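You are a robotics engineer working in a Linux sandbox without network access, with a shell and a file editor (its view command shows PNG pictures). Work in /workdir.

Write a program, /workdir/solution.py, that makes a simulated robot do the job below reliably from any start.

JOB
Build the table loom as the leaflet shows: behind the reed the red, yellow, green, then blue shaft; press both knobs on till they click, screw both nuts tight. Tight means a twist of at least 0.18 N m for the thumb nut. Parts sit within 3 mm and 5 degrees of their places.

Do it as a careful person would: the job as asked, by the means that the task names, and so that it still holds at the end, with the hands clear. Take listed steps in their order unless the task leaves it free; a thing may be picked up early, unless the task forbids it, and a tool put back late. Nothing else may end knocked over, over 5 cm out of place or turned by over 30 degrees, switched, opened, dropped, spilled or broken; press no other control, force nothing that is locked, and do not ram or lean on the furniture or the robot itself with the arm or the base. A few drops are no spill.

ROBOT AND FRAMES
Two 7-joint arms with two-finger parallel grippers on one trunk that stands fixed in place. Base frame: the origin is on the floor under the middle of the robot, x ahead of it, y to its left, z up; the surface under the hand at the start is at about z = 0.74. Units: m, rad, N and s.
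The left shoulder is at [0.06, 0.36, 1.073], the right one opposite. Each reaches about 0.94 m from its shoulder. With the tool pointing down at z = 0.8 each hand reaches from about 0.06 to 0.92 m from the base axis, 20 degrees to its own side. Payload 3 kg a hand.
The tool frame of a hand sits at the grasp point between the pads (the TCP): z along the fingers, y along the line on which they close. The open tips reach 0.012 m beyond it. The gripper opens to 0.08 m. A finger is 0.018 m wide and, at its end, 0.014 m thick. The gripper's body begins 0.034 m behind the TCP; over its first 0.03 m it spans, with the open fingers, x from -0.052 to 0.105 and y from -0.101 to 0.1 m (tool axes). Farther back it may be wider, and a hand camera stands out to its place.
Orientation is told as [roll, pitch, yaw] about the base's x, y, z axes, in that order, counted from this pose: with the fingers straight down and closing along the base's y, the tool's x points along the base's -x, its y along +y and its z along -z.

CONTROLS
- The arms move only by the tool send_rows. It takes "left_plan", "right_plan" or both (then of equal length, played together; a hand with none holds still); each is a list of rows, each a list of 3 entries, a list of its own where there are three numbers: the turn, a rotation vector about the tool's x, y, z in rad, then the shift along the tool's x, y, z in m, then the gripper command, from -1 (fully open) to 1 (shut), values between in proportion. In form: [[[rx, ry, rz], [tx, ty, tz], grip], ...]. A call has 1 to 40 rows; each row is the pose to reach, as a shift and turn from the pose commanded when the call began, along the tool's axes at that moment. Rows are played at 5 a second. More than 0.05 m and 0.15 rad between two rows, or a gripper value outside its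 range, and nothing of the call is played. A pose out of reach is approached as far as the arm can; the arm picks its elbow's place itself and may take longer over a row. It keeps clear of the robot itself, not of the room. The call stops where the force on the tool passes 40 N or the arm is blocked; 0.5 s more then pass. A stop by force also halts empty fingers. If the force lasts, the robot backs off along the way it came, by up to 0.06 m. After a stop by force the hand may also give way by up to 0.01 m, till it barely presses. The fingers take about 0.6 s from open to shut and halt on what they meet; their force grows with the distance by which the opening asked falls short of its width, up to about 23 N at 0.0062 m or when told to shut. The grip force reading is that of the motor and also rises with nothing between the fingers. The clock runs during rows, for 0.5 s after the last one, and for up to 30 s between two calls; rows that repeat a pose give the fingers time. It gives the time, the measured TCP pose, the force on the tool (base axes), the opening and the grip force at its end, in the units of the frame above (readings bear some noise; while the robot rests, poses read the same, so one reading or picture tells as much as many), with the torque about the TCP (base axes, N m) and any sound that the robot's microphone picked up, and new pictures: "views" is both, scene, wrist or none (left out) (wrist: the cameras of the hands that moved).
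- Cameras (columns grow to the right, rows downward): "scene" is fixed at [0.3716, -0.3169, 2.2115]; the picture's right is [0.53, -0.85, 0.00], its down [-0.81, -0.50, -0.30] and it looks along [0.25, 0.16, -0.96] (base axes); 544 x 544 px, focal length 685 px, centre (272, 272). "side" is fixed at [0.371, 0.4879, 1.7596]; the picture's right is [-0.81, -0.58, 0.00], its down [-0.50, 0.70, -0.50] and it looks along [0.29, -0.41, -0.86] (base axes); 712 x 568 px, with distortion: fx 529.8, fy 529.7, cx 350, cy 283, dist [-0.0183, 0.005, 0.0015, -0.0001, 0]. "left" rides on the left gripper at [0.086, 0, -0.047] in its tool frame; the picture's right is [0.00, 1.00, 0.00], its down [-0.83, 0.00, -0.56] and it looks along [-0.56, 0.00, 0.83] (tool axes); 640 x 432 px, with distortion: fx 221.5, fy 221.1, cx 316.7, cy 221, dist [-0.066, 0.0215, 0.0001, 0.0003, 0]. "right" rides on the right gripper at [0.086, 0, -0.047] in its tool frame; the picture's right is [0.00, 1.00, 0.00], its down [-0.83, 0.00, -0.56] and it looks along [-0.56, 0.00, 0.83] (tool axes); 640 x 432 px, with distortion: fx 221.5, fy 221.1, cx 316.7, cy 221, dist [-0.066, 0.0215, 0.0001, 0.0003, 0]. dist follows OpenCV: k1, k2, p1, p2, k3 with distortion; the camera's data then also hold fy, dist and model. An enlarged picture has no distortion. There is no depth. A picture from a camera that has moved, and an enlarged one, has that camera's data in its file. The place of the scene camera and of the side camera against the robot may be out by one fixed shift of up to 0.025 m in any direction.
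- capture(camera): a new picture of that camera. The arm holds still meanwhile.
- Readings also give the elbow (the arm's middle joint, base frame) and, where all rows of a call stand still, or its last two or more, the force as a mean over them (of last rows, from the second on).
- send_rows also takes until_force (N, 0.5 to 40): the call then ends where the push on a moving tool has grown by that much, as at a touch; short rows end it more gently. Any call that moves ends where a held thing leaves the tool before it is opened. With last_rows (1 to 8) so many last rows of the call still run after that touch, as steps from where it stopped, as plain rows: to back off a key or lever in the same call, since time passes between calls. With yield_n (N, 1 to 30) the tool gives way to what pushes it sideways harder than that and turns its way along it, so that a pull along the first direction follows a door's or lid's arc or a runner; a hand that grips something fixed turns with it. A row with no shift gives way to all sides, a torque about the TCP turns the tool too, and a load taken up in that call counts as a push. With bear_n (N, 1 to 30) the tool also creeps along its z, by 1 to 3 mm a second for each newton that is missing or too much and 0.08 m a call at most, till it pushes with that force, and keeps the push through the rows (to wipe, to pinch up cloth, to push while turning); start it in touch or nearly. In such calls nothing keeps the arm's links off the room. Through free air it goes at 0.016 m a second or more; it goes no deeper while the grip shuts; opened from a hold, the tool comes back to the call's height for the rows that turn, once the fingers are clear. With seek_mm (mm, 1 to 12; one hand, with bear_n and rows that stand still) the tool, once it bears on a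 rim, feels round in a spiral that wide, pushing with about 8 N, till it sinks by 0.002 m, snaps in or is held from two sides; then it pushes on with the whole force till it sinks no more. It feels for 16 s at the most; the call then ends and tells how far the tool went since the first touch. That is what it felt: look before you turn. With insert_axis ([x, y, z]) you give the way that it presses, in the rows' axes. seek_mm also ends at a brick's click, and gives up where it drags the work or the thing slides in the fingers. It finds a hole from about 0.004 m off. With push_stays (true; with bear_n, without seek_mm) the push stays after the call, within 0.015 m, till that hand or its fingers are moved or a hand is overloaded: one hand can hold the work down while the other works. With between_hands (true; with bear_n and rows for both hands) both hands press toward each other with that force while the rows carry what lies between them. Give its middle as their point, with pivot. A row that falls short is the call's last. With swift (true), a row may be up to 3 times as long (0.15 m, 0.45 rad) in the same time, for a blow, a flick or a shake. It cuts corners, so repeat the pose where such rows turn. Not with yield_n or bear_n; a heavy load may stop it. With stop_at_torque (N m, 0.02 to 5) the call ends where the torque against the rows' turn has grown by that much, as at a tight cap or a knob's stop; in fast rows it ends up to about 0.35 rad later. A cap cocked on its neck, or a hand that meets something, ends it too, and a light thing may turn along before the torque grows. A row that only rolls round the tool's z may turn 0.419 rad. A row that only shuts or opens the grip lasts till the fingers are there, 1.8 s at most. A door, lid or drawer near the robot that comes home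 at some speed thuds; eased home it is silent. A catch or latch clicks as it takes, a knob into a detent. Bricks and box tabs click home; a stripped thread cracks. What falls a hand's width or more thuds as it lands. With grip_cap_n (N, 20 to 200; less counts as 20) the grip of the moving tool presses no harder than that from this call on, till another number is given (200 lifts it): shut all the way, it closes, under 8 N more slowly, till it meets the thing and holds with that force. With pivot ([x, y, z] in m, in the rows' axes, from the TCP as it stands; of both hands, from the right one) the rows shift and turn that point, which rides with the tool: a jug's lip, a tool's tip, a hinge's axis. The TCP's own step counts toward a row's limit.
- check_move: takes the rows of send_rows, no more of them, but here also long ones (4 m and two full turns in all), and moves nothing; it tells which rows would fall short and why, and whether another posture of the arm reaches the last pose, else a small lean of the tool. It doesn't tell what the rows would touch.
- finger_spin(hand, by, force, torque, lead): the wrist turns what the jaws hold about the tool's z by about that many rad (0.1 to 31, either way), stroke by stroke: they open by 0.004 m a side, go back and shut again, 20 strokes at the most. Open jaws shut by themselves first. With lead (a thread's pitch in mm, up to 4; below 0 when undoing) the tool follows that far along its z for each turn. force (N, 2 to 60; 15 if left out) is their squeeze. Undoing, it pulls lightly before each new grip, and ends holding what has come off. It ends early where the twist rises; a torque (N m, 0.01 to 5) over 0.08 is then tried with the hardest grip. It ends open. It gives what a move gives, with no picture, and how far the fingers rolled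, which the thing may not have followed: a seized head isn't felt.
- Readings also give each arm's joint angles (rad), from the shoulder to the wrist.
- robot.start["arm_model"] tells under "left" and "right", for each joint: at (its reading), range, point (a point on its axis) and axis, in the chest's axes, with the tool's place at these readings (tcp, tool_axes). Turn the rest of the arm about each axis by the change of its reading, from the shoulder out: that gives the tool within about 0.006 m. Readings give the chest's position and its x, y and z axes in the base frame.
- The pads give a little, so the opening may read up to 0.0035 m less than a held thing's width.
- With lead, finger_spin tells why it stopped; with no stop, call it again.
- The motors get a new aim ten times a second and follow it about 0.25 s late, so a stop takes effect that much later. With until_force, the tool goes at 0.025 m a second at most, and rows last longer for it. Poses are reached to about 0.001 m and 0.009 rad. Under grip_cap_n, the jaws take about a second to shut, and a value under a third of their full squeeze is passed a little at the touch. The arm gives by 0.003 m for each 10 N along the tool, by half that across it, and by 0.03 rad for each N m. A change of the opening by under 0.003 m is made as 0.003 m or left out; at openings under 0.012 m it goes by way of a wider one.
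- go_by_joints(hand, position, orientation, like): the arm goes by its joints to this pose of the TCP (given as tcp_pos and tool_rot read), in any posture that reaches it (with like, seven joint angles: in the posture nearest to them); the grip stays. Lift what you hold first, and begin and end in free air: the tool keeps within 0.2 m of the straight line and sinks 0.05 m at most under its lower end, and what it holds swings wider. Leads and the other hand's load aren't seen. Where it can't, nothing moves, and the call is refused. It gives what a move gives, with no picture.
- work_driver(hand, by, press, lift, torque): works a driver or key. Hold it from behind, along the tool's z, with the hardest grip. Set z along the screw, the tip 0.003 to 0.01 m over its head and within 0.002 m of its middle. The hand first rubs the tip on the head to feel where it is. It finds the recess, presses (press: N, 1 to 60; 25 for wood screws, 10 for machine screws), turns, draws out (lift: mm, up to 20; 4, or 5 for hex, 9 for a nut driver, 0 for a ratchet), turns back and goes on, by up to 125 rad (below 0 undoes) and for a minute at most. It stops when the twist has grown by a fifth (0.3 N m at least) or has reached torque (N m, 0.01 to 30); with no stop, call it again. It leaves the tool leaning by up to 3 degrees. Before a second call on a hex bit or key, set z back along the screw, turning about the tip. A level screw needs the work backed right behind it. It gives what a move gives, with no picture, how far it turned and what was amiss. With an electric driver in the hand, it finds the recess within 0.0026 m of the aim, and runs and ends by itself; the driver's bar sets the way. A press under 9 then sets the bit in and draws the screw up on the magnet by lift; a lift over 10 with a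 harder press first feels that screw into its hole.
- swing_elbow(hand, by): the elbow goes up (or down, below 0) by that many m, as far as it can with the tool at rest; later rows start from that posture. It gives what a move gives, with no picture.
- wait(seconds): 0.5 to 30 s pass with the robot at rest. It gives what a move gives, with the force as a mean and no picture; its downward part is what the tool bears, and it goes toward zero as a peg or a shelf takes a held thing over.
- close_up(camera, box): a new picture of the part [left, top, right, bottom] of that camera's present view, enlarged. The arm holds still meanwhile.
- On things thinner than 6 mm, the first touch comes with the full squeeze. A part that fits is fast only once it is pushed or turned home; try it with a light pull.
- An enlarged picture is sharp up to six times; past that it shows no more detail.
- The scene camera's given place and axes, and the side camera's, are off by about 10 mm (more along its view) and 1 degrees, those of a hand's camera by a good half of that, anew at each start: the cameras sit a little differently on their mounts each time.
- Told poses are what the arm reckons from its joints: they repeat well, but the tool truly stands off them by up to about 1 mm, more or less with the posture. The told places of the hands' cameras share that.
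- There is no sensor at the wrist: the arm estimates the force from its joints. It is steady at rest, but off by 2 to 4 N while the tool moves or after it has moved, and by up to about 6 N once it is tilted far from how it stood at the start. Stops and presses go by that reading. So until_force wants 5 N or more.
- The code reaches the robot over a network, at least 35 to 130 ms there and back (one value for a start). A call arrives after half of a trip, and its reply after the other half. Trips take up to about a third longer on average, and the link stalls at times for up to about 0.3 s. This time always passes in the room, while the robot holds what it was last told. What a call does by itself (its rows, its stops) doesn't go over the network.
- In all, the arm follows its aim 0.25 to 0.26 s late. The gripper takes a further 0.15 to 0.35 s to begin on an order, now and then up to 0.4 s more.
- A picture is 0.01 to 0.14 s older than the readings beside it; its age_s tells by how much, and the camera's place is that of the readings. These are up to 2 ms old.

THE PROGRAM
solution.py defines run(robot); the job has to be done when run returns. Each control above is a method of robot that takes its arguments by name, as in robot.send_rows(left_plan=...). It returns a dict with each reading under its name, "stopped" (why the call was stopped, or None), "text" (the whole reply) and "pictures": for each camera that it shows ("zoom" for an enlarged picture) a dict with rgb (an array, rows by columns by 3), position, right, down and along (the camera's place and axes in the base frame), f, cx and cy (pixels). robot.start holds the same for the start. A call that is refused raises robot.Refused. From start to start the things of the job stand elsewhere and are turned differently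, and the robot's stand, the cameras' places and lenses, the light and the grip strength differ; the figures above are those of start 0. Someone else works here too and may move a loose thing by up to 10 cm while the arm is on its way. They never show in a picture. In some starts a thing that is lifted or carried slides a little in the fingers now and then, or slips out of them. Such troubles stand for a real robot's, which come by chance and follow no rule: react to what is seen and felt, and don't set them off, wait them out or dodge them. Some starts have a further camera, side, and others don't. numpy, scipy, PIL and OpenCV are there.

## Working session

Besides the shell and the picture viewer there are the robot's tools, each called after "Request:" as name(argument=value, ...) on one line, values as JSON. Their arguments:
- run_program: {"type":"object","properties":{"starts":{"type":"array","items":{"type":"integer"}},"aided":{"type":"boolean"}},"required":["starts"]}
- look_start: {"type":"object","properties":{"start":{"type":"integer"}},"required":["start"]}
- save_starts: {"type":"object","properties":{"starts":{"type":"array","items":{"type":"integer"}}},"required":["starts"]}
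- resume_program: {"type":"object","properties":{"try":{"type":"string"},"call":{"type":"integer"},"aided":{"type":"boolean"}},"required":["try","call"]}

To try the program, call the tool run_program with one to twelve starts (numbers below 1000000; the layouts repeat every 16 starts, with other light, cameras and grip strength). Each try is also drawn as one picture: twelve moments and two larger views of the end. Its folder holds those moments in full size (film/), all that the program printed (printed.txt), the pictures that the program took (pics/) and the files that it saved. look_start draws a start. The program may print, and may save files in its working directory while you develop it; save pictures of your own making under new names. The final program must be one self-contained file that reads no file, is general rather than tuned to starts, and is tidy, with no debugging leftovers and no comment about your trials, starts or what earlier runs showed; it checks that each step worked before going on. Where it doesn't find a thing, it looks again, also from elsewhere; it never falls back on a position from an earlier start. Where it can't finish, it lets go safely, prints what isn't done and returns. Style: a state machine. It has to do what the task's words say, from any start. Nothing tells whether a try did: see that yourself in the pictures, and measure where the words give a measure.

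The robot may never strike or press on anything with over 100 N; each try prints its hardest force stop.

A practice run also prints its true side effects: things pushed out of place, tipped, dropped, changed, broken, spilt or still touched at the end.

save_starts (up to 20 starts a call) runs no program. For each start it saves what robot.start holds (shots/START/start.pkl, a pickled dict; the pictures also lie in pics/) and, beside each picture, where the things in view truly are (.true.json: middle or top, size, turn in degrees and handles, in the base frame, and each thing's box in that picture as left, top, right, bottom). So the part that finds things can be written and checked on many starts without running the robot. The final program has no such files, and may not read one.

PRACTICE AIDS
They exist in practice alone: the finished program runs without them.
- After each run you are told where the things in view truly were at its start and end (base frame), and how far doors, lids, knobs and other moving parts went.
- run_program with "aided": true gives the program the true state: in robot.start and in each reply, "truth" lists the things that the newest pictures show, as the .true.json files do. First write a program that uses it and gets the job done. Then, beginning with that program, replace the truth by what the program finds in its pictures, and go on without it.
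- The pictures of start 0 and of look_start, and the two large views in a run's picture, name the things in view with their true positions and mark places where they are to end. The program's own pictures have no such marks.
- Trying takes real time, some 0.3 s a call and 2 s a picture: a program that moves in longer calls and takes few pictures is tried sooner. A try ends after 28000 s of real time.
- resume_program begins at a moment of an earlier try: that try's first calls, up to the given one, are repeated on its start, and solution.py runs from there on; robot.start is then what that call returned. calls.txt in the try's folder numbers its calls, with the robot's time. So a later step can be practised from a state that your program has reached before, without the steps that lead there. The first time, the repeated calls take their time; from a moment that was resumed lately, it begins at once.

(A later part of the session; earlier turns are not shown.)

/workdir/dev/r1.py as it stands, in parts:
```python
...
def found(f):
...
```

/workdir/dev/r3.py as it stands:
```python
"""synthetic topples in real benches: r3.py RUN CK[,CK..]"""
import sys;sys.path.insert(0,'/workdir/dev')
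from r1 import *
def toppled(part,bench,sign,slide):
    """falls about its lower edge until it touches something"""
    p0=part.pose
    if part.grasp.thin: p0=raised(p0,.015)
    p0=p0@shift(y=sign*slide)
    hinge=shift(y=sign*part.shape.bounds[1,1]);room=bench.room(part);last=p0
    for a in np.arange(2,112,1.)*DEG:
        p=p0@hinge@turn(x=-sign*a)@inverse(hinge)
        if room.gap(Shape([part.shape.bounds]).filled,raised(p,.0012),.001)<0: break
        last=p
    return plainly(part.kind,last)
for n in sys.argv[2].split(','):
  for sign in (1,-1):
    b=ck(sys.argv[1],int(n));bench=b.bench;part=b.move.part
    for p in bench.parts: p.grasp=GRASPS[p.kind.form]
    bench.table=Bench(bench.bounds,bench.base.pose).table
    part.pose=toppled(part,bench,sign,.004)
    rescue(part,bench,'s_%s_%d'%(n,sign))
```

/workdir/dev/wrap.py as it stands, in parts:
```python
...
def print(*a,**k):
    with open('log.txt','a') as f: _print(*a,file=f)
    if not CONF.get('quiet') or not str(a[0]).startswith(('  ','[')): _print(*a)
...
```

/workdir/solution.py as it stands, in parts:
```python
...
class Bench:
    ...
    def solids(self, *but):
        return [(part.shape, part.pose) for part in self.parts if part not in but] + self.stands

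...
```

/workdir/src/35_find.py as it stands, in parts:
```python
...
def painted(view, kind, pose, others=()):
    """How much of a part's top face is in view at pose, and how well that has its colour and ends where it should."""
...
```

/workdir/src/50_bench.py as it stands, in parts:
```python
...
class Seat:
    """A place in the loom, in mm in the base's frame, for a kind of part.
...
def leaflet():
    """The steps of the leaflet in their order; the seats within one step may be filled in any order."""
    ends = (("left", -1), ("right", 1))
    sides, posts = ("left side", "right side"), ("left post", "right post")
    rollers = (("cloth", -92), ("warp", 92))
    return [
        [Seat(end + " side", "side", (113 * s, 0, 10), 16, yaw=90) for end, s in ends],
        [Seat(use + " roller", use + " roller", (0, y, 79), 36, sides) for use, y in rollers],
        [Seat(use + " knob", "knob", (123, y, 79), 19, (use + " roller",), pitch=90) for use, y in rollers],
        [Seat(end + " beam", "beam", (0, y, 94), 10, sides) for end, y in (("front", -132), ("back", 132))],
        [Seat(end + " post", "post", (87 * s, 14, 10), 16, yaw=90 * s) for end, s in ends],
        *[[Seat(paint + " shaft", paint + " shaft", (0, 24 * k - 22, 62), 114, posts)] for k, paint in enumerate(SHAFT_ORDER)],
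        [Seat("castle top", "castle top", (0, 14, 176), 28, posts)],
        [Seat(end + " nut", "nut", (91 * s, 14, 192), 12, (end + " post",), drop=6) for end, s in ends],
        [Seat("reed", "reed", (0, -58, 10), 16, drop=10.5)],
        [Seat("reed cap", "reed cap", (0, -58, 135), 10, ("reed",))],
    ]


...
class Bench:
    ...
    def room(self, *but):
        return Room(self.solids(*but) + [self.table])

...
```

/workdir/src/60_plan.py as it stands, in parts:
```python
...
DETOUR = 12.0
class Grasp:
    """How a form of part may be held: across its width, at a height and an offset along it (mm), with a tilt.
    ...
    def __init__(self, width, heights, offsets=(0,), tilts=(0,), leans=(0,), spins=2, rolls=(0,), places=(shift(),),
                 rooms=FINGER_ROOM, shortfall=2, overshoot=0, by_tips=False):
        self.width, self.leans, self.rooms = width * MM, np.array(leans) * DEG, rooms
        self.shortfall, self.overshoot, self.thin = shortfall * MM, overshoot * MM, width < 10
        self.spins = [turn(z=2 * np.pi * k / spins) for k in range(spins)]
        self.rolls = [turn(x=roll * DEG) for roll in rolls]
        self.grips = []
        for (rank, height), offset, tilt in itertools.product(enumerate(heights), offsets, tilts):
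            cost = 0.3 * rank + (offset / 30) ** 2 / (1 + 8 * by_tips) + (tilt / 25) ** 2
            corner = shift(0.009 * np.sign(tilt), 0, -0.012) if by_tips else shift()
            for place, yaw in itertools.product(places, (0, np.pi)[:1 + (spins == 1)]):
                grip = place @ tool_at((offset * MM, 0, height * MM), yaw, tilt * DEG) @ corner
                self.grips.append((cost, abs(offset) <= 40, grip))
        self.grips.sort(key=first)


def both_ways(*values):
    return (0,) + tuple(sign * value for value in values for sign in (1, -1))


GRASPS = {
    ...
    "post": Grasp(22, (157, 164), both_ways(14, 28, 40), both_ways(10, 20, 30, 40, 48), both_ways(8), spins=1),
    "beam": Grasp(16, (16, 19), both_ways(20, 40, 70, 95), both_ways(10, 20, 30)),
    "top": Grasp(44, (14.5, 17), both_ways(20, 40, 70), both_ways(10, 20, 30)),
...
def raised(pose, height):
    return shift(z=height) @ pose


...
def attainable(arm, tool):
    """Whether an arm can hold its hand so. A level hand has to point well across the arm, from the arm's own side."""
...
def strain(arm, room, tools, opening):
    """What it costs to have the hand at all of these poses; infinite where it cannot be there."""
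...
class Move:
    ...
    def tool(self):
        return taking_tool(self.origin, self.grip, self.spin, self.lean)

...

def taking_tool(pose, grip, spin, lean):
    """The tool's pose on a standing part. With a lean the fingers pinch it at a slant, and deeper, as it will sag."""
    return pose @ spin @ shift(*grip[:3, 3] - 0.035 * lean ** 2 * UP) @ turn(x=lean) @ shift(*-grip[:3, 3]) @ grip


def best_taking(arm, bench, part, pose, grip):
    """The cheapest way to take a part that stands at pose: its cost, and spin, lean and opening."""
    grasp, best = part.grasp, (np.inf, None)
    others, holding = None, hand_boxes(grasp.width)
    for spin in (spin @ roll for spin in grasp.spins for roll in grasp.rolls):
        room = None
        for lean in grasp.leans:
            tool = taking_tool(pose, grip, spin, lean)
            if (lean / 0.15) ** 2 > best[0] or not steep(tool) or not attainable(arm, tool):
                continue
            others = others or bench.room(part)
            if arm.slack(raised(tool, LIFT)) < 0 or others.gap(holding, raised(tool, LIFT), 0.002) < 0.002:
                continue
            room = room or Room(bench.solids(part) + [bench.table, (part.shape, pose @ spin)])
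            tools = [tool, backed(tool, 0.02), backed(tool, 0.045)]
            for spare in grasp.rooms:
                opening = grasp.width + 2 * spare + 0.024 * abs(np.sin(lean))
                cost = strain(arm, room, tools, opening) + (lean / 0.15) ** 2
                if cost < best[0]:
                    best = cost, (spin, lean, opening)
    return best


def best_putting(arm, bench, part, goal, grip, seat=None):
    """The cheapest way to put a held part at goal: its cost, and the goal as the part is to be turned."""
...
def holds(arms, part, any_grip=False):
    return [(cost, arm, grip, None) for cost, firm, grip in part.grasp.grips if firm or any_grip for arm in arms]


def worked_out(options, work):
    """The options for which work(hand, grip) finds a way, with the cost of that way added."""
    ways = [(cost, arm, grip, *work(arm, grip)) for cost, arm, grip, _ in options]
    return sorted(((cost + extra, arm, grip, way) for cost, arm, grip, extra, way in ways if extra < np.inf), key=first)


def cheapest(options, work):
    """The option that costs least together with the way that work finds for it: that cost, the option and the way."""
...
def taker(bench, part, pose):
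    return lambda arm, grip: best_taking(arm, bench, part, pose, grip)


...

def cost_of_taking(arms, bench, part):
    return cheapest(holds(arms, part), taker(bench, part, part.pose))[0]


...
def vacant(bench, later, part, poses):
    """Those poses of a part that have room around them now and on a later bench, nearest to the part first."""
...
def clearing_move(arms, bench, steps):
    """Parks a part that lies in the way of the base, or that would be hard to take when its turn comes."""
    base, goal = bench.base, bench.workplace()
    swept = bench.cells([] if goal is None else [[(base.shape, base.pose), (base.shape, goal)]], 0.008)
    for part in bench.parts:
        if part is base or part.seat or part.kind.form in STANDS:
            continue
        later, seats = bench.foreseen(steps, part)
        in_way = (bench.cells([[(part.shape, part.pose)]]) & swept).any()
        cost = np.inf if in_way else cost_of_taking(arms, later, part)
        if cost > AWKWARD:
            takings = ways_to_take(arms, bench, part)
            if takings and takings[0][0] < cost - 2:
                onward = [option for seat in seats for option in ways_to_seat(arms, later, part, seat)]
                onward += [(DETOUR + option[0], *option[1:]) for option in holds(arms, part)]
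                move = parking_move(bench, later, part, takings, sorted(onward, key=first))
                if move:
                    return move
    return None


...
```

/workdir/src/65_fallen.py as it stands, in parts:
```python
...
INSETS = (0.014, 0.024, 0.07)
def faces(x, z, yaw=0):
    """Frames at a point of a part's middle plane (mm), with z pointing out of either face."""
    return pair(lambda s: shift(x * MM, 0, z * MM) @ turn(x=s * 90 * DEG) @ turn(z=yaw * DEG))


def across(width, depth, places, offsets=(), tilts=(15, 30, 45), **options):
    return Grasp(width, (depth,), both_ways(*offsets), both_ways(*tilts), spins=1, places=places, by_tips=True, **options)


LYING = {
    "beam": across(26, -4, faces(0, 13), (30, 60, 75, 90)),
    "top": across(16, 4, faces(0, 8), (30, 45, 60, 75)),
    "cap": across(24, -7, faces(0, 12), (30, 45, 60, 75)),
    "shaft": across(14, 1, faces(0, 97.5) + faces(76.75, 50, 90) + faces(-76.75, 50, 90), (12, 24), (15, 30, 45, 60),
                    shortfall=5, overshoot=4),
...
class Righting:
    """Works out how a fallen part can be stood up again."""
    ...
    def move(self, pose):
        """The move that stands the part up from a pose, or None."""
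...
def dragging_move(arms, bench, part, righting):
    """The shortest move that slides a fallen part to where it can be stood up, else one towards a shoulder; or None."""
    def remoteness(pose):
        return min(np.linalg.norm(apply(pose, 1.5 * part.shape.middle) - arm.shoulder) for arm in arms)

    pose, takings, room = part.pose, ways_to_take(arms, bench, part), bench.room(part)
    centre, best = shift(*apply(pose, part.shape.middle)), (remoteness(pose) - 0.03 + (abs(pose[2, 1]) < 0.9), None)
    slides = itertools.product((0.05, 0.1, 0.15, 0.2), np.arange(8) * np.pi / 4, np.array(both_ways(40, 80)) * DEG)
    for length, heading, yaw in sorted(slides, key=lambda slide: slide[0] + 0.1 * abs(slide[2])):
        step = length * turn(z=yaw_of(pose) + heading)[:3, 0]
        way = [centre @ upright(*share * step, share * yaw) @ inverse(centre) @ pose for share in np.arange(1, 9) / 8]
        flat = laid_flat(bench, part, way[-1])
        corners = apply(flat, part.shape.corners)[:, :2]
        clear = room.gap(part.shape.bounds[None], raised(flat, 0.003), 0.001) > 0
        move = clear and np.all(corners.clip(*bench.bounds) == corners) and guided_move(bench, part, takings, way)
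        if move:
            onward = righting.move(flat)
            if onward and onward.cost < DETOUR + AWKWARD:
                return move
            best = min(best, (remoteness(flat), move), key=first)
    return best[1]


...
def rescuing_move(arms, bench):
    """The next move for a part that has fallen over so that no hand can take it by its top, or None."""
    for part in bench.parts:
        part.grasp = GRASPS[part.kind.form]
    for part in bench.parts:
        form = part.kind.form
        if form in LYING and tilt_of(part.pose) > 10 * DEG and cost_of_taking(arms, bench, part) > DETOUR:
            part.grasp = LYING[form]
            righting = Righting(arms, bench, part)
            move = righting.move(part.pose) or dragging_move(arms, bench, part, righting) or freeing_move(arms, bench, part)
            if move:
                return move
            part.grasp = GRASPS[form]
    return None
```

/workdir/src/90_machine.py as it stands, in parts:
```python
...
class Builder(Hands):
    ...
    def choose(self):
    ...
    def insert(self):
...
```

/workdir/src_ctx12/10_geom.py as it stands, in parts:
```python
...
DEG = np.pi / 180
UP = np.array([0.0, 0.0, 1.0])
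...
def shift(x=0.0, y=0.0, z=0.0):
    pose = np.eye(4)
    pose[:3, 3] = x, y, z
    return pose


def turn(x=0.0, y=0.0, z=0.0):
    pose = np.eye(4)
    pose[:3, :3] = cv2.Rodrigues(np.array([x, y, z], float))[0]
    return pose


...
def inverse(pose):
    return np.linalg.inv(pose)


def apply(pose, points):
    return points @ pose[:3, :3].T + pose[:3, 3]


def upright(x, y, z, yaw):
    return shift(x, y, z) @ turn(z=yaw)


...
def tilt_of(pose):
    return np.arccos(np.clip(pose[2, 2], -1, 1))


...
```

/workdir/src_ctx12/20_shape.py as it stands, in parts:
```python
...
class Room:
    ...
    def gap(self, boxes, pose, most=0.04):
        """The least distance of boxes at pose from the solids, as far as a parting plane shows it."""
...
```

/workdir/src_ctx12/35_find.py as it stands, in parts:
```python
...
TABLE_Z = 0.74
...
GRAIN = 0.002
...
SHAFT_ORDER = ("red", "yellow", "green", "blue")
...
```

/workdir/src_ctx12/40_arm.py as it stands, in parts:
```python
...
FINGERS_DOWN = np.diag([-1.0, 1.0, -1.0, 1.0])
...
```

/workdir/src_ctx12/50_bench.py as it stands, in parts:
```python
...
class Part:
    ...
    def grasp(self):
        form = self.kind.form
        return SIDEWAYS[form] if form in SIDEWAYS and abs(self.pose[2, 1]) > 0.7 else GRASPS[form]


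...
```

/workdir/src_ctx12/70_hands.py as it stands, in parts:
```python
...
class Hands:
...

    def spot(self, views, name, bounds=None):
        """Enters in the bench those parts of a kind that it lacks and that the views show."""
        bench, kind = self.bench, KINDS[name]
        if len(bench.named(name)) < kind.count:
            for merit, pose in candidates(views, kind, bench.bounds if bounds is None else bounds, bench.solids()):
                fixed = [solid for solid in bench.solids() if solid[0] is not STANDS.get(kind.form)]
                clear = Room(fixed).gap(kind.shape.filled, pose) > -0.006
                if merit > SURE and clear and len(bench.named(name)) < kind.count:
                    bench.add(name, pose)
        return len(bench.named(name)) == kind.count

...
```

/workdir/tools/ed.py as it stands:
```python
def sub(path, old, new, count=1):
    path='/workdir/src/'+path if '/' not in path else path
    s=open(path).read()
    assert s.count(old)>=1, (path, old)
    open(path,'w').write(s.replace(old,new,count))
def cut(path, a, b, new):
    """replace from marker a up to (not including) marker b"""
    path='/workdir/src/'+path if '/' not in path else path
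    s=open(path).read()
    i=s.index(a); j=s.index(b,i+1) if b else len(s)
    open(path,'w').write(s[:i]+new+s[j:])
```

View /workdir/tmp/m2.png

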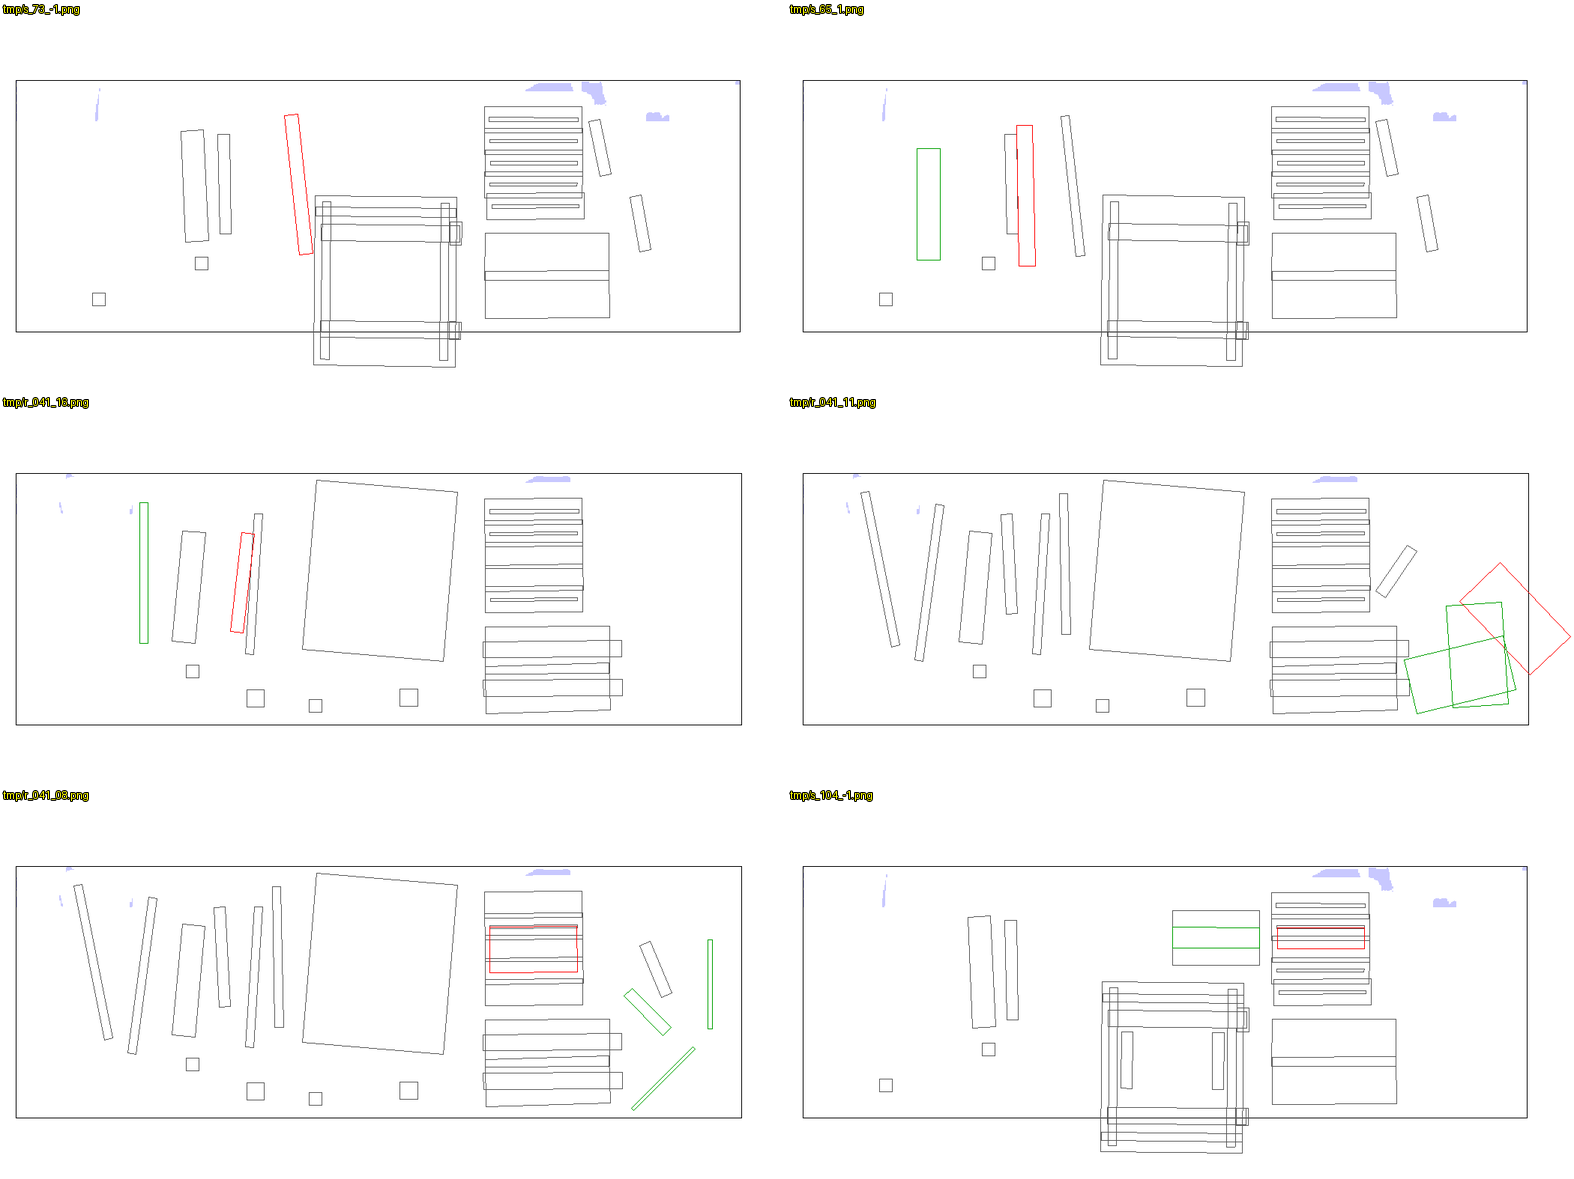

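```bash
cd /workdir; export OMP_NUM_THREADS=1; cp -r src src_ctx13; python - <<'E'
import sys;sys.path.insert(0,'tools')
from ed import *
sub('60_plan.py','''    "beam": Grasp(16, (16, 19), both_ways(20, 40, 70, 95), both_ways(10, 20, 30)),''','''    "beam": Grasp(16, (16, 19), both_ways(20, 40, 70, 95, 122), both_ways(10, 20, 30)),''')
sub('60_plan.py','''        return taking_tool(self.origin, self.grip, self.spin, self.lean)''','''        return self.part.grasp.tool(self.origin, self.grip, self.spin, self.lean)''')
cut('60_plan.py','def taking_tool(','def best_taking(','')
sub('60_plan.py','''        self.grips.sort(key=first)
''','''        self.grips.sort(key=first)

    def tool(self, pose, grip, spin, lean):
        """The tool's pose on a part. With a lean the fingers pinch it at a slant, and deeper if it is thin and sags."""
        point = grip[:3, 3]
        return pose @ spin @ shift(*point - 0.035 * lean ** 2 * self.thin * UP) @ turn(x=lean) @ shift(*-point) @ grip
''')
sub('60_plan.py','tool = taking_tool(pose, grip, spin, lean)','tool = grasp.tool(pose, grip, spin, lean)')
sub('60_plan.py','''def cost_of_taking(arms, bench, part):
    return cheapest(holds(arms, part), taker(bench, part, part.pose))[0]''','''def cost_of_taking(arms, bench, part, pose):
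    return cheapest(holds(arms, part), taker(bench, part, pose))[0]''')
sub('60_plan.py','cost_of_taking(arms, later, part)','cost_of_taking(arms, later, part, part.pose)')
sub('65_fallen.py','cost_of_taking(arms, bench, part) > DETOUR','cost_of_taking(arms, bench, part, part.pose) > DETOUR')
sub('65_fallen.py','''    "beam": across(26, -4, faces(0, 13), (30, 60, 75, 90)),
    "top": across(16, 4, faces(0, 8), (30, 45, 60, 75)),
    "cap": across(24, -7, faces(0, 12), (30, 45, 60, 75)),''','''    "beam": across(26, -4, faces(0, 13), (30, 60, 75, 90, 122), leans=both_ways(20, 35)),
    "top": across(16, 4, faces(0, 8), (30, 45, 60, 75)),
    "cap": across(24, -7, faces(0, 12), (30, 45, 60, 80), leans=both_ways(20, 35)),''')
sub('65_fallen.py','''            best = min(best, (remoteness(flat), move), key=first)''','''            if remoteness(flat) < best[0] and cost_of_taking(arms, bench, part, flat) < DETOUR:
                best = remoteness(flat), move''')
E
grep -n "taking_tool\|cost_of_taking" src/*.py dev/x_*.py
(timeout 500 python dev/r1.py 041:16 041:11 043_start1006:833 046_start1011:498 > tmp/o1.txt 2>&1 &) ; timeout 500 python dev/r3.py 046_start1010 104,65,73 > tmp/o2.txt 2>&1; sleep 15; cat tmp/o1.txt tmp/o2.txt
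```

```text
src/60_plan.py:199:def cost_of_taking(arms, bench, part, pose):
src/60_plan.py:331:        cost = np.inf if in_way else cost_of_taking(arms, later, part, part.pose)
src/65_fallen.py:105:            if remoteness(flat) < best[0] and cost_of_taking(arms, bench, part, flat) < DETOUR:
src/65_fallen.py:128:        if form in LYING and tilt_of(part.pose) > 10 * DEG and cost_of_taking(arms, bench, part, part.pose) > DETOUR:
041:16
   reed cap 0.788 0.216 0.750 yaw   -6 up  0.00 -1.00  0.02 bounds [[516.0, -736.0], [996.0, 648.0]]
   3s Move beam L18.6 carried at [-122.    0.   19.] z [  0.   0. -10.] open 34 -> 0.776 0.434 0.753 yaw    0 up  0.00  0.00  1.00
   5s Move reed cap L6.5 carried at [-80.  -5.  12.] z [ 0. 10. -0.] open 31 -> 0.540 0.314 0.752 yaw  -45 up  0.00  0.00  1.00
   none 0s; take cost 0.1 ('left', 0, 40)
041:11
   post 0.719 -0.710 0.749 yaw  -46 up -0.00  1.00 -0.00 bounds [[516.0, -736.0], [996.0, 648.0]]
   1s Move post R0.6 drawn at [  0.   5. 183.] z [  0. -10.  -0.] open 24 -> 0.650 -0.638 0.749 yaw  -86 up -0.00  1.00 -0.00
   2s Move post R0.7 drawn at [  0.   5. 183.] z [  0. -10.  -0.] open 24 -> 0.612 -0.605 0.751 yaw -166 up  0.00  1.00  0.00
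   none 6s; take cost inf None
043_start1006:833
   reed 0.905 -0.339 0.760 yaw  -90 up -0.00 -1.00  0.01 bounds [[516.0, -724.0], [996.0, 636.0]]
   1s Move reed R8.4 drawn at [ 79.4 -15.9  84.3] z [0. 9. 5.] open 32 -> 0.805 -0.339 0.760 yaw  -50 up -0.00 -1.00  0.01
   0s Move reed R3.8 carried at [-12. -13. 127.] z [ 0. 10. -0.] open 26 -> 0.586 -0.624 0.807 yaw -150 up  0.00  0.00  1.00
   none 0s; take cost 0.4 ('right', 0, 26)
046_start1011:498
   beam 0.754 0.092 0.747 yaw   -1 up -0.00 -1.00  0.03 bounds [[516.0, -800.0], [996.0, 612.0]]
   2s Move beam L8.6 carried at [65.6 -9.9 13. ] z [ 3. 10. -0.] open 33 -> 0.530 0.500 0.753 yaw -135 up  0.00  0.00  1.00
   none 0s; take cost 0.4 ('left', 0, 34)
   red shaft 0.817 -0.439 0.810 yaw   90 up -0.00 -0.33  0.95 bounds [[516.0, -832.0], [996.0, 548.0]]
   none 0s; take cost 1.4 ('right', 4, 26)
   red shaft 0.860 -0.439 0.810 yaw   90 up -0.00  0.33  0.95 bounds [[516.0, -832.0], [996.0, 548.0]]
   1s Move red shaft R6.4 drawn at [-76.8  15.8  76.1] z [ 0. -7. -7.] open 32 -> 0.860 -0.239 0.810 yaw   90 up -0.00  0.33  0.95
   none 0s; take cost inf None
   beam 0.776 0.123 0.753 yaw    1 up -0.00 -0.82  0.57 bounds [[516.0, -832.0], [996.0, 548.0]]
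   2s Move beam R21.6 carried at [-116.4   -9.9   13. ] z [ 3. 10. -0.] open 58 -> 0.586 -0.732 0.753 yaw  -30 up  0.00  0.00  1.00
   none 0s; take cost 0.4 ('right', 0, 34)
   beam 0.777 0.080 0.747 yaw    1 up  0.00  1.00  0.00 bounds [[516.0, -832.0], [996.0, 548.0]]
   4s Move beam L5.5 carried at [-122.    8.   13.] z [  0. -10.  -0.] open 44 -> 0.586 0.318 0.753 yaw   30 up  0.00  0.00  1.00
   none 0s; take cost 0.5 ('left', 0, 34)
   beam 0.792 0.058 0.747 yaw    6 up  0.00 -1.00  0.00 bounds [[516.0, -832.0], [996.0, 548.0]]
   1s Move beam L12.1 carried at [ 76.8 -10.9  13. ] z [ 5.  9. -0.] open 44 -> 0.530 0.418 0.753 yaw -120 up  0.00  0.00  1.00
   none 0s; take cost 0.5 ('left', 0, 34)
   beam 0.798 0.009 0.747 yaw    6 up  0.00  1.00  0.00 bounds [[516.0, -832.0], [996.0, 548.0]]
   none 1s; take cost inf None
```

```bash
cd /workdir; export OMP_NUM_THREADS=1; python - <<'E'
import sys;sys.path.insert(0,'tools')
from ed import *
sub('65_fallen.py','''    """The shortest move that slides a fallen part to where it can be stood up, else one towards a shoulder; or None."""
    def remoteness(pose):
        return min(np.linalg.norm(apply(pose, 1.5 * part.shape.middle) - arm.shoulder) for arm in arms)
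''','''    """The shortest move that slides a fallen part to where it can be stood up, else one towards free room; or None."""
    def remoteness(pose):
        return min((np.linalg.norm(apply(pose, part.shape.middle) - spot[:3, 3]) for spot in righting.spots), default=0)
''')
E
cat > dev/r5.py <<'E'
import sys;sys.path.insert(0,'/workdir/dev')
from r1 import *
part,bench=found('041:11');part.grasp=LYING['post'];bench.free[:int(.4/GRAIN)]=True
R_=Righting(arms,bench,part)
for (x,y,yaw) in [(.65,-.638,a) for a in range(0,360,30)]:
    pose=upright(x,y,TABLE_Z+.011,yaw*DEG)@turn(x=np.pi/2)@shift(*-part.shape.middle)
    tk=worked_out(R_.holds,taker(bench,part,pose))
    m=R_.move(pose)
    print(yaw,'stud',apply(pose,np.array([0,0,.183])).round(3)*1e3,len(tk),[ (round(t[0],1),round(tilt_of(pose@t[2]@FINGERS_DOWN)/DEG)) for t in tk[:8]],m and round(m.cost,1))
    if tk and not m and yaw in (90,270):
        face=np.sign(pose[2,1]);hinge=shift(y=-face*part.shape.bounds[1,1]);angles=np.linspace(0,-face*tilt_of(pose),13)[1:]
        way=[pose@hinge@turn(x=a)@inverse(hinge) for a in angles];room=bench.room(part)
        print('   gaps',[round(room.gap(part.shape.filled,raised(p,.003),.001)*1e3) for p in way],'end tilt',tilt_of(way[-1]))
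        for t in tk[:20]: print('   ',[round(strain(t[1],room,[raised(p@t[2],.002)],part.grasp.width),1) for p in way],[round(tilt_of(p@t[2]@FINGERS_DOWN)/DEG) for p in (pose,way[-1])])
E
python dev/r5.py; timeout 500 python dev/r3.py 046_start1010 104
```

```text
0 stud [ 650. -724.  751.] 9 [(np.float64(0.5), 0), (np.float64(0.6), 0), (np.float64(1.2), 20), (np.float64(2.4), 20), (np.float64(3.7), 20), (np.float64(3.8), 20), (np.float64(4.4), 36), (np.float64(4.5), 36)] 4.8
30 stud [ 693. -712.  751.] 7 [(np.float64(0.5), 0), (np.float64(0.6), 0), (np.float64(1.3), 20), (np.float64(2.3), 20), (np.float64(5.1), 36), (np.float64(5.5), 20), (np.float64(5.7), 20)] None
60 stud [ 724. -681.  751.] 5 [(np.float64(0.5), 0), (np.float64(1.0), 0), (np.float64(1.7), 20), (np.float64(2.3), 20), (np.float64(5.5), 36)] None
90 stud [ 736. -638.  751.] 2 [(np.float64(0.5), 0), (np.float64(2.3), 20)] None
   gaps [1, 1, 1, 1, 1, 1, 1, 1, 1, 1, 1, 1] end tilt 0.0
    [np.float64(0.1), np.float64(0.1), np.float64(0.2), np.float64(0.3), np.float64(0.5), np.float64(0.7), np.float64(0.9), inf, inf, inf, inf, inf] [0, 90]
    [np.float64(0.3), np.float64(0.4), np.float64(0.6), np.float64(0.8), inf, inf, inf, inf, inf, inf, inf, inf] [20, 110]
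120 stud [ 724. -595.  751.] 2 [(np.float64(0.5), 0), (np.float64(2.3), 20)] None
150 stud [ 693. -564.  751.] 5 [(np.float64(0.4), 0), (np.float64(1.8), 0), (np.float64(2.0), 20), (np.float64(2.3), 20), (np.float64(5.6), 36)] None
180 stud [ 650. -552.  751.] 6 [(np.float64(0.5), 0), (np.float64(0.7), 0), (np.float64(1.4), 20), (np.float64(2.3), 20), (np.float64(3.7), 20), (np.float64(5.1), 36)] None
210 stud [ 607. -564.  751.] 8 [(np.float64(0.5), 0), (np.float64(0.5), 0), (np.float64(1.2), 20), (np.float64(2.4), 20), (np.float64(3.8), 20), (np.float64(5.0), 36), (np.float64(5.2), 20), (np.float64(7.6), 36)] None
240 stud [ 576. -595.  751.] 13 [(np.float64(0.4), 0), (np.float64(0.9), 0), (np.float64(1.2), 20), (np.float64(2.7), 20), (np.float64(3.7), 20), (np.float64(3.9), 36), (np.float64(4.1), 20), (np.float64(4.3), 36)] None
270 stud [ 564. -638.  751.] 8 [(np.float64(0.4), 0), (np.float64(1.2), 20), (np.float64(3.4), 36), (np.float64(3.7), 20), (np.float64(3.9), 42), (np.float64(4.8), 48), (np.float64(5.0), 36), (np.float64(6.0), 54)] None
   gaps [1, 1, 1, 1, 1, 1, 1, 1, 1, 1, 1, 1] end tilt 0.0
    [np.float64(0.1), np.float64(0.1), np.float64(0.2), np.float64(0.3), np.float64(0.5), np.float64(1.5), inf, inf, inf, inf, inf, inf] [0, 90]
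    [np.float64(0.3), np.float64(0.4), np.float64(0.6), np.float64(1.1), inf, inf, inf, inf, inf, inf, inf, inf] [20, 110]
    [np.float64(0.3), np.float64(0.2), np.float64(0.1), np.float64(0.1), np.float64(0.1), np.float64(0.1), np.float64(0.1), np.float64(0.3), inf, inf, inf, inf] [36, 54]
    [np.float64(0.1), np.float64(0.1), np.float64(0.1), np.float64(0.1), np.float64(0.2), np.float64(0.3), np.float64(0.6), inf, inf, inf, inf, inf] [20, 70]
    [np.float64(0.4), np.float64(0.3), np.float64(0.2), np.float64(0.1), np.float64(0.1), np.float64(0.1), np.float64(0.1), np.float64(0.2), np.float64(0.9), inf, inf, inf] [42, 48]
    [np.float64(0.6), np.float64(0.4), np.float64(0.3), np.float64(0.2), np.float64(0.1), np.float64(0.1), np.float64(0.1), np.float64(0.1), np.float64(0.3), inf, inf, inf] [48, 42]
    [np.float64(0.7), np.float64(1.0), inf, inf, inf, inf, inf, inf, inf, inf, inf, inf] [36, 126]
    [np.float64(0.7), np.float64(0.5), np.float64(0.4), np.float64(0.2), np.float64(0.1), np.float64(0.1), np.float64(0.1), np.float64(0.1), np.float64(0.1), np.float64(1.1), inf, inf] [54, 36]
300 stud [ 576. -681.  751.] 9 [(np.float64(0.4), 0), (np.float64(1.2), 20), (np.float64(3.5), 36), (np.float64(3.7), 20), (np.float64(4.5), 42), (np.float64(5.0), 36), (np.float64(7.9), 48), (np.float64(8.8), 54)] None
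330 stud [ 607. -712.  751.] 15 [(np.float64(0.4), 0), (np.float64(1.0), 0), (np.float64(1.2), 20), (np.float64(2.9), 20), (np.float64(3.4), 36), (np.float64(3.7), 20), (np.float64(3.7), 36), (np.float64(3.9), 42)] 3.7
   red shaft 0.817 -0.439 0.810 yaw   90 up -0.00 -0.33  0.95 bounds [[516.0, -832.0], [996.0, 548.0]]
   none 0s; take cost 1.4 ('right', 4, 26)
   red shaft 0.860 -0.439 0.810 yaw   90 up -0.00  0.33  0.95 bounds [[516.0, -832.0], [996.0, 548.0]]
   1s Move red shaft R6.5 drawn at [76.8 14.8 79.9] z [ 0. -5. -9.] open 26 -> 0.860 -0.639 0.810 yaw   90 up -0.00  0.33  0.95
   1s Move red shaft R5.1 drawn at [-76.8  15.9  27.8] z [-0. -9.  5.] open 32 -> 0.754 -0.745 0.743 yaw   90 up  0.00  1.00  0.00
   1s Move red shaft R0.8 drawn at [76.8 13.  38. ] z [  0. -10.  -0.] open 32 -> 0.718 -0.710 0.743 yaw   90 up  0.00  1.00  0.00
   1s Move red shaft R6.1 carried at [24.  13.  97.5] z [  0. -10.  -0.] open 32 -> 0.540 -0.732 0.792 yaw  105 up  0.00  0.00  1.00
   none 0s; take cost 0.3 ('right', 0, 24)
```

```bash
cd /workdir; export OMP_NUM_THREADS=1; python - <<'E'
import sys;sys.path.insert(0,'tools')
from ed import *
sub('65_fallen.py','corners = apply(flat, part.shape.corners)[:, :2]','corners = apply(flat, part.shape.corners * (1, 1, 0.7))[:, :2]')
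sub('70_hands.py','def spot(self, views, name, bounds=None):','def spot(self, views, name):')
sub('70_hands.py','bench.bounds if bounds is None else bounds, bench.solids()','bench.bounds, bench.solids()')
E
grep -n "\.spot(" src/*.py; timeout 500 python dev/r1.py 041:11 043_start1006:833 046_start1013:789 046_start1012:1264; python tools/build.py final; awk 'length>125{print NR": "$0}' solution.py; python tools/lint.py
```

```text
src/90_machine.py:79:            self.spot(views, name)
041:11
   post 0.719 -0.710 0.749 yaw  -46 up -0.00  1.00 -0.00 bounds [[516.0, -736.0], [996.0, 648.0]]
   1s Move post R0.6 drawn at [  0.   5. 183.] z [  0. -10.  -0.] open 24 -> 0.650 -0.638 0.749 yaw  -46 up -0.00  1.00 -0.00
   0s Move post R4.5 drawn at [ -0.    7.9 184.3] z [ 0. -7. -7.] open 24 -> 0.728 -0.563 0.837 yaw  -46 up  0.00  0.00  1.00
   none 0s; take cost 1.3 ('right', 0, 40)
043_start1006:833
   reed 0.905 -0.339 0.760 yaw  -90 up -0.00 -1.00  0.01 bounds [[516.0, -724.0], [996.0, 636.0]]
   2s Move reed R8.4 drawn at [ 79.4 -15.9  84.3] z [0. 9. 5.] open 32 -> 0.805 -0.339 0.760 yaw  -50 up -0.00 -1.00  0.01
   0s Move reed R3.8 carried at [-12. -13. 127.] z [ 0. 10. -0.] open 26 -> 0.586 -0.624 0.807 yaw -150 up  0.00  0.00  1.00
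   none 0s; take cost 0.4 ('right', 0, 26)
046_start1013:789
   reed 0.907 -0.390 0.761 yaw  -91 up -0.00  1.00 -0.00 bounds [[516.0, -796.0], [996.0, 592.0]]
   1s Move reed R4.8 carried at [-12.  13. 127.] z [  0. -10.  -0.] open 21 -> 0.586 -0.596 0.807 yaw  150 up  0.00  0.00  1.00
   none 0s; take cost 0.4 ('right', 0, 26)
046_start1012:1264
   reed 0.774 -0.442 0.761 yaw   92 up -0.00 -1.00  0.01 bounds [[516.0, -824.0], [996.0, 540.0]]
   0s Move reed R3.4 carried at [-12. -13. 127.] z [ 0. 10. -0.] open 26 -> 0.586 -0.674 0.807 yaw  -45 up  0.00  0.00  1.00
   none 0s; take cost 0.4 ('right', 0, 26)
1013:         *[[Seat(paint + " shaft", paint + " shaft", (0, 24 * k - 22, 62), 114, posts)] for k, paint in enumerate(SHAFT_ORDER)],
1216:         pixel = np.choose(skin.painted[point], [dice.choice(len(chance), count, p=chance / chance.sum()) for chance in telling])
1720:         spots = [upright(front + inset, y, TABLE_Z, yaw) for inset in INSETS for y in np.arange(right + 0.1, left - 0.1, 0.05)
1730:             ways = (best_putting(arm, self.bench, self.part, spot, grip) for spot in self.spots if attainable(arm, spot @ grip))
1731:             ways = ((cost - 50 * (spot[0, 3] - self.bench.bounds[0, 0] - max(INSETS)), spot) for cost, spot in ways if cost < np.inf)
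undefined {}
attrs unknown {'close_up': 976, 'integers': 1214, 'default_rng': 1273, 'send_rows': 1906, 'finger_spin': 955, 'go_by_joints': 962, 'choice': 1143, 'permutation': 1153, 'uniform': 1217, 'Refused': 2527, 'normal': 1150, 'exponential': 1221}
unused ['_']
long [1013, 1216, 1720, 1730, 1731] lines 2534
```

```bash
cd /workdir; export OMP_NUM_THREADS=1; (timeout 560 python dev/p2.py 0 1 2 3 4 5 6 7 > tmp/p2a.txt 2>&1 &); timeout 560 python dev/p2.py 8 9 10 11 12 13 14 15 > tmp/p2b.txt 2>&1; sleep 10; cut -c1-420 tmp/p2a.txt tmp/p2b.txt
```

```text
0 32s n20 base:L0.8(t0 o117 h26)@0.61,-0.06 warpR:R3.1(t0 o0 h1) clothknob:L5.8(t45 o0 h19) warpknob:L3.4(t15 o0 h19) green:R5.5(t0 o-12 h104 l-8) reed:R11.0(t0 o-18 h139 l-20)
1 55s n22 PARKknob:L5.9(t0 o0 h19)@0.54,0.25 7s PARKknob:L7.3(t0 o0 h19)@0.57,0.13 7s base:L1.7(t-10 o-117 h28)@0.61,-0.06 warpknob:R5.7(t45 o0 h19) clothknob:R6.1(t40 o0 h19) green:R5.4(t0 o-12 h104 l-8) reed:R11.1(t0 o-18 h139 l-20)
2 36s n21 base:R1.7(t-10 o-117 h28)@0.61,-0.16 warpknob:R5.7(t45 o0 h19) clothknob:R5.6(t40 o0 h19) backbeam:R5.1(t20 o20 h19) frontbeam:L4.0(t0 o-20 h19) green:R5.8(t0 o-12 h104 l-12) PARKnut:L2.6(t0 o0 h16)@0.54,0.21 reed:R11.7(t0 o-18 h139 l20)
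3 41s n22 PARKnut:L2.3(t0 o0 h16)@0.57,0.11 base:R2.8(t-20 o-117 h28)@0.61,-0.11 warpknob:R5.7(t45 o0 h19) PARKknob:L6.1(t0 o0 h19)@0.54,0.32 8s clothknob:R5.0(t40 o0 h19) frontbeam:L3.9(t0 o40 h19) rightpost:R3.5(t-30 o-28 h157) green:R5.1(t0 o-12 h104 l-8) reed:R11.1(t0 o-18 h139 l-20)
4 30s n21 PARKnut:L2.1(t0 o0 h16)@0.54,0.06 base:R2.2(t-10 o-117 h28)@0.61,-0.16 warpknob:R5.8(t45 o0 h19) clothknob:R5.0(t40 o0 h19) backbeam:R5.1(t20 o20 h19) frontbeam:L3.2(t-10 o-20 h19) rightpost:R6.2(t-30 o-40 h157 l-8) green:R5.5(t0 o-12 h104 l-8) reed:R11.8(t0 o-18 h139 l20)
5 36s n20 base:L1.0(t0 o-117 h26)@0.61,-0.11 warpknob:R5.7(t45 o0 h19) clothknob:R4.8(t40 o0 h19) rightpost:R3.3(t-30 o-14 h157) green:R5.4(t0 o-12 h104 l-8) rightnut:L3.0(t0 o0 h14) reed:R11.1(t0 o-18 h139 l-20) reedcap:L4.0(t0 o-20 h28)
6 44s n21 PARKknob:L6.6(t0 o0 h19)@0.54,0.20 6s base:L2.9(t-20 o-117 h28)@0.61,-0.11 warpknob:R5.7(t45 o0 h19) clothknob:R4.8(t40 o0 h19) backbeam:L3.1(t-10 o-20 h19) frontbeam:L3.9(t-10 o-20 h19) green:R5.0(t0 o-12 h104 l-8) castletop:L3.9(t0 o20 h14) reed:R11.2(t0 o-18 h139 l-20)
7 51s n22 base:L0.7(t0 o-117 h26)@0.61,0.04 warpR:R3.4(t0 o0 h1) PARKknob:L6.3(t0 o0 h19)@0.54,0.32 10s warpknob:R6.5(t45 o0 h19) PARKknob:L6.8(t0 o0 h19)@0.54,0.32 10s clothknob:R5.5(t15 o0 h19) green:R5.6(t0 o-12 h104 l-12) reed:R13.1(t0 o-18 h139 l-24)
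8 56s n22 base:L0.7(t0 o-117 h26)@0.61,0.04 PARKknob:L5.1(t0 o0 h19)@0.54,0.29 11s warpknob:R6.1(t45 o0 h19) PARKknob:L5.1(t0 o0 h19)@0.54,0.29 10s clothknob:R4.1(t15 o0 h19) green:R5.8(t0 o-12 h104 l-12) reed:R13.1(t0 o-18 h139 l-24) reedcap:L4.3(t0 o-20 h28)
9 53s n23 PARKbeam:L2.1(t0 o0 h19)@0.54,0.20 5s PARKknob:L6.8(t0 o0 h19)@0.60,0.08 8s PARKnut:L2.5(t0 o0 h16)@0.60,0.14 base:L1.8(t-10 o-117 h28)@0.61,-0.11 warpknob:R10.1(t45 o0 h19) clothknob:R9.3(t40 o0 h19) green:R5.6(t0 o-12 h104 l-8) reed:R11.2(t0 o-18 h139 l-20)
10 42s n21 PARKknob:L4.7(t0 o0 h19)@0.57,0.16 6s base:L1.0(t0 o117 h26)@0.61,-0.06 warpR:R3.1(t0 o0 h1) clothknob:L5.9(t45 o0 h19) warpknob:L3.4(t15 o0 h19) green:R5.3(t0 o-12 h104 l-8) reed:R11.0(t0 o-18 h139 l-20)
11 47s n22 PARKbeam:L2.4(t0 o0 h19)@0.78,0.13 PARKknob:L5.8(t0 o0 h19)@0.54,0.13 6s base:L2.2(t-10 o-117 h28)@0.61,-0.06 warpR:R5.3(t0 o0 h2) warpknob:R5.7(t45 o0 h19) clothknob:R4.9(t40 o0 h19) leftpost:R1.5(t10 o28 h157) 6s green:R5.5(t0 o-12 h104 l-8) reed:R10.9(t0 o-18 h139 l-20)
12 47s n21 base:L0.7(t0 o-117 h26)@0.61,-0.01 warpR:R6.4(t0 o0 h2) warpknob:R5.9(t45 o0 h19) PARKknob:L6.2(t0 o0 h19)@0.54,0.27 8s clothknob:R4.9(t40 o0 h19) leftpost:R1.5(t10 o28 h157) 6s green:R5.6(t0 o-12 h104 l-8) reed:R11.1(t0 o-18 h139 l-20)
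13 45s n22 PARKknob:L6.9(t0 o0 h19)@0.54,0.28 7s PARKnut:L2.2(t0 o0 h16)@0.63,0.16 base:L2.2(t-10 o-117 h28)@0.61,-0.06 warpknob:R5.7(t45 o0 h19) clothknob:R4.8(t40 o0 h19) green:R5.4(t0 o-12 h104 l-8) reed:R10.9(t0 o-18 h139 l-20)
14 46s n22 PARKknob:L6.3(t0 o0 h19)@0.54,0.19 9s base:L2.6(t-20 o-117 h28)@0.61,-0.06 warpknob:R5.7(t45 o0 h19) clothknob:R4.9(t40 o0 h19) frontbeam:L3.1(t0 o20 h19) leftpost:R1.5(t10 o28 h157) 6s green:R5.4(t0 o-12 h104 l-8) PARKnut:L4.0(t-15 o0 h16)@0.78,0.49 reed:R11.0(t0 o-18 h139 l-20)
15 43s n21 base:L1.3(t0 o-117 h26)@0.61,-0.06 warpknob:R6.2(t45 o0 h19) PARKknob:L5.9(t0 o0 h19)@0.54,0.22 7s clothknob:R4.8(t40 o0 h19) frontbeam:L3.2(t0 o20 h19) rightpost:R4.6(t-20 o-28 h157 l-8) green:R5.5(t0 o-12 h104 l-8) reed:R11.1(t0 o-18 h139 l-20)
```

```bash
cd /workdir; export OMP_NUM_THREADS=1; python - <<'E'
import sys;sys.path.insert(0,'tools')
from ed import *
sub('50_bench.py','''        *[[Seat(paint + " shaft", paint + " shaft", (0, 24 * k - 22, 62), 114, posts)] for k, paint in enumerate(SHAFT_ORDER)],
''','''        *[[Seat(shaft, shaft, (0, 24 * k - 22, 62), 114, posts)] for k, shaft in enumerate(shafts)],
''')
sub('50_bench.py','''    rollers = (("cloth", -92), ("warp", 92))
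''','''    rollers, shafts = (("cloth", -92), ("warp", 92)), [paint + " shaft" for paint in SHAFT_ORDER]
''')
sub('55_trace.py','''        pixel = np.choose(skin.painted[point], [dice.choice(len(chance), count, p=chance / chance.sum()) for chance in telling])
''','''        drawn = [dice.choice(len(chance), count, p=chance / chance.sum()) for chance in telling]
        pixel = np.choose(skin.painted[point], drawn)
''')
sub('65_fallen.py','''        spots = [upright(front + inset, y, TABLE_Z, yaw) for inset in INSETS for y in np.arange(right + 0.1, left - 0.1, 0.05)
                 for yaw in np.arange(0, 2 * np.pi, 15 * DEG)]
        self.spots = list(vacant(bench, bench, part, spots))
''','''        spots = itertools.product(INSETS, np.arange(right + 0.1, left - 0.1, 0.05), np.arange(0, 2 * np.pi, 15 * DEG))
        self.spots = list(vacant(bench, bench, part, [upright(front + inset, y, TABLE_Z, yaw) for inset, y, yaw in spots]))
''')
sub('65_fallen.py','''            ways = (best_putting(arm, self.bench, self.part, spot, grip) for spot in self.spots if attainable(arm, spot @ grip))
            ways = ((cost - 50 * (spot[0, 3] - self.bench.bounds[0, 0] - max(INSETS)), spot) for cost, spot in ways if cost < np.inf)
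''','''            inmost = self.bench.bounds[0, 0] + max(INSETS)
            spots = (spot for spot in self.spots if attainable(arm, spot @ grip))
            ways = (best_putting(arm, self.bench, self.part, spot, grip) for spot in spots)
            ways = ((cost + 50 * (inmost - spot[0, 3]), spot) for cost, spot in ways if cost < np.inf)
''')
E
python tools/lint.py; grep -n "drawn" src/55_trace.py; python dev/r1.py 046_start1013:789; python tools/build.py
```

```text
undefined {}
attrs unknown {'close_up': 976, 'integers': 1214, 'default_rng': 1274, 'send_rows': 1908, 'finger_spin': 955, 'go_by_joints': 962, 'choice': 1143, 'permutation': 1153, 'uniform': 1218, 'Refused': 2529, 'normal': 1150, 'exponential': 1222}
unused ['_']
long [] lines 2536
89:        drawn = [dice.choice(len(chance), count, p=chance / chance.sum()) for chance in telling]
90:        pixel = np.choose(skin.painted[point], drawn)
046_start1013:789
   reed 0.907 -0.390 0.761 yaw  -91 up -0.00  1.00 -0.00 bounds [[516.0, -796.0], [996.0, 592.0]]
   0s Move reed R4.8 carried at [-12.  13. 127.] z [  0. -10.  -0.] open 21 -> 0.586 -0.596 0.807 yaw  150 up  0.00  0.00  1.00
   none 0s; take cost 0.4 ('right', 0, 26)
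```

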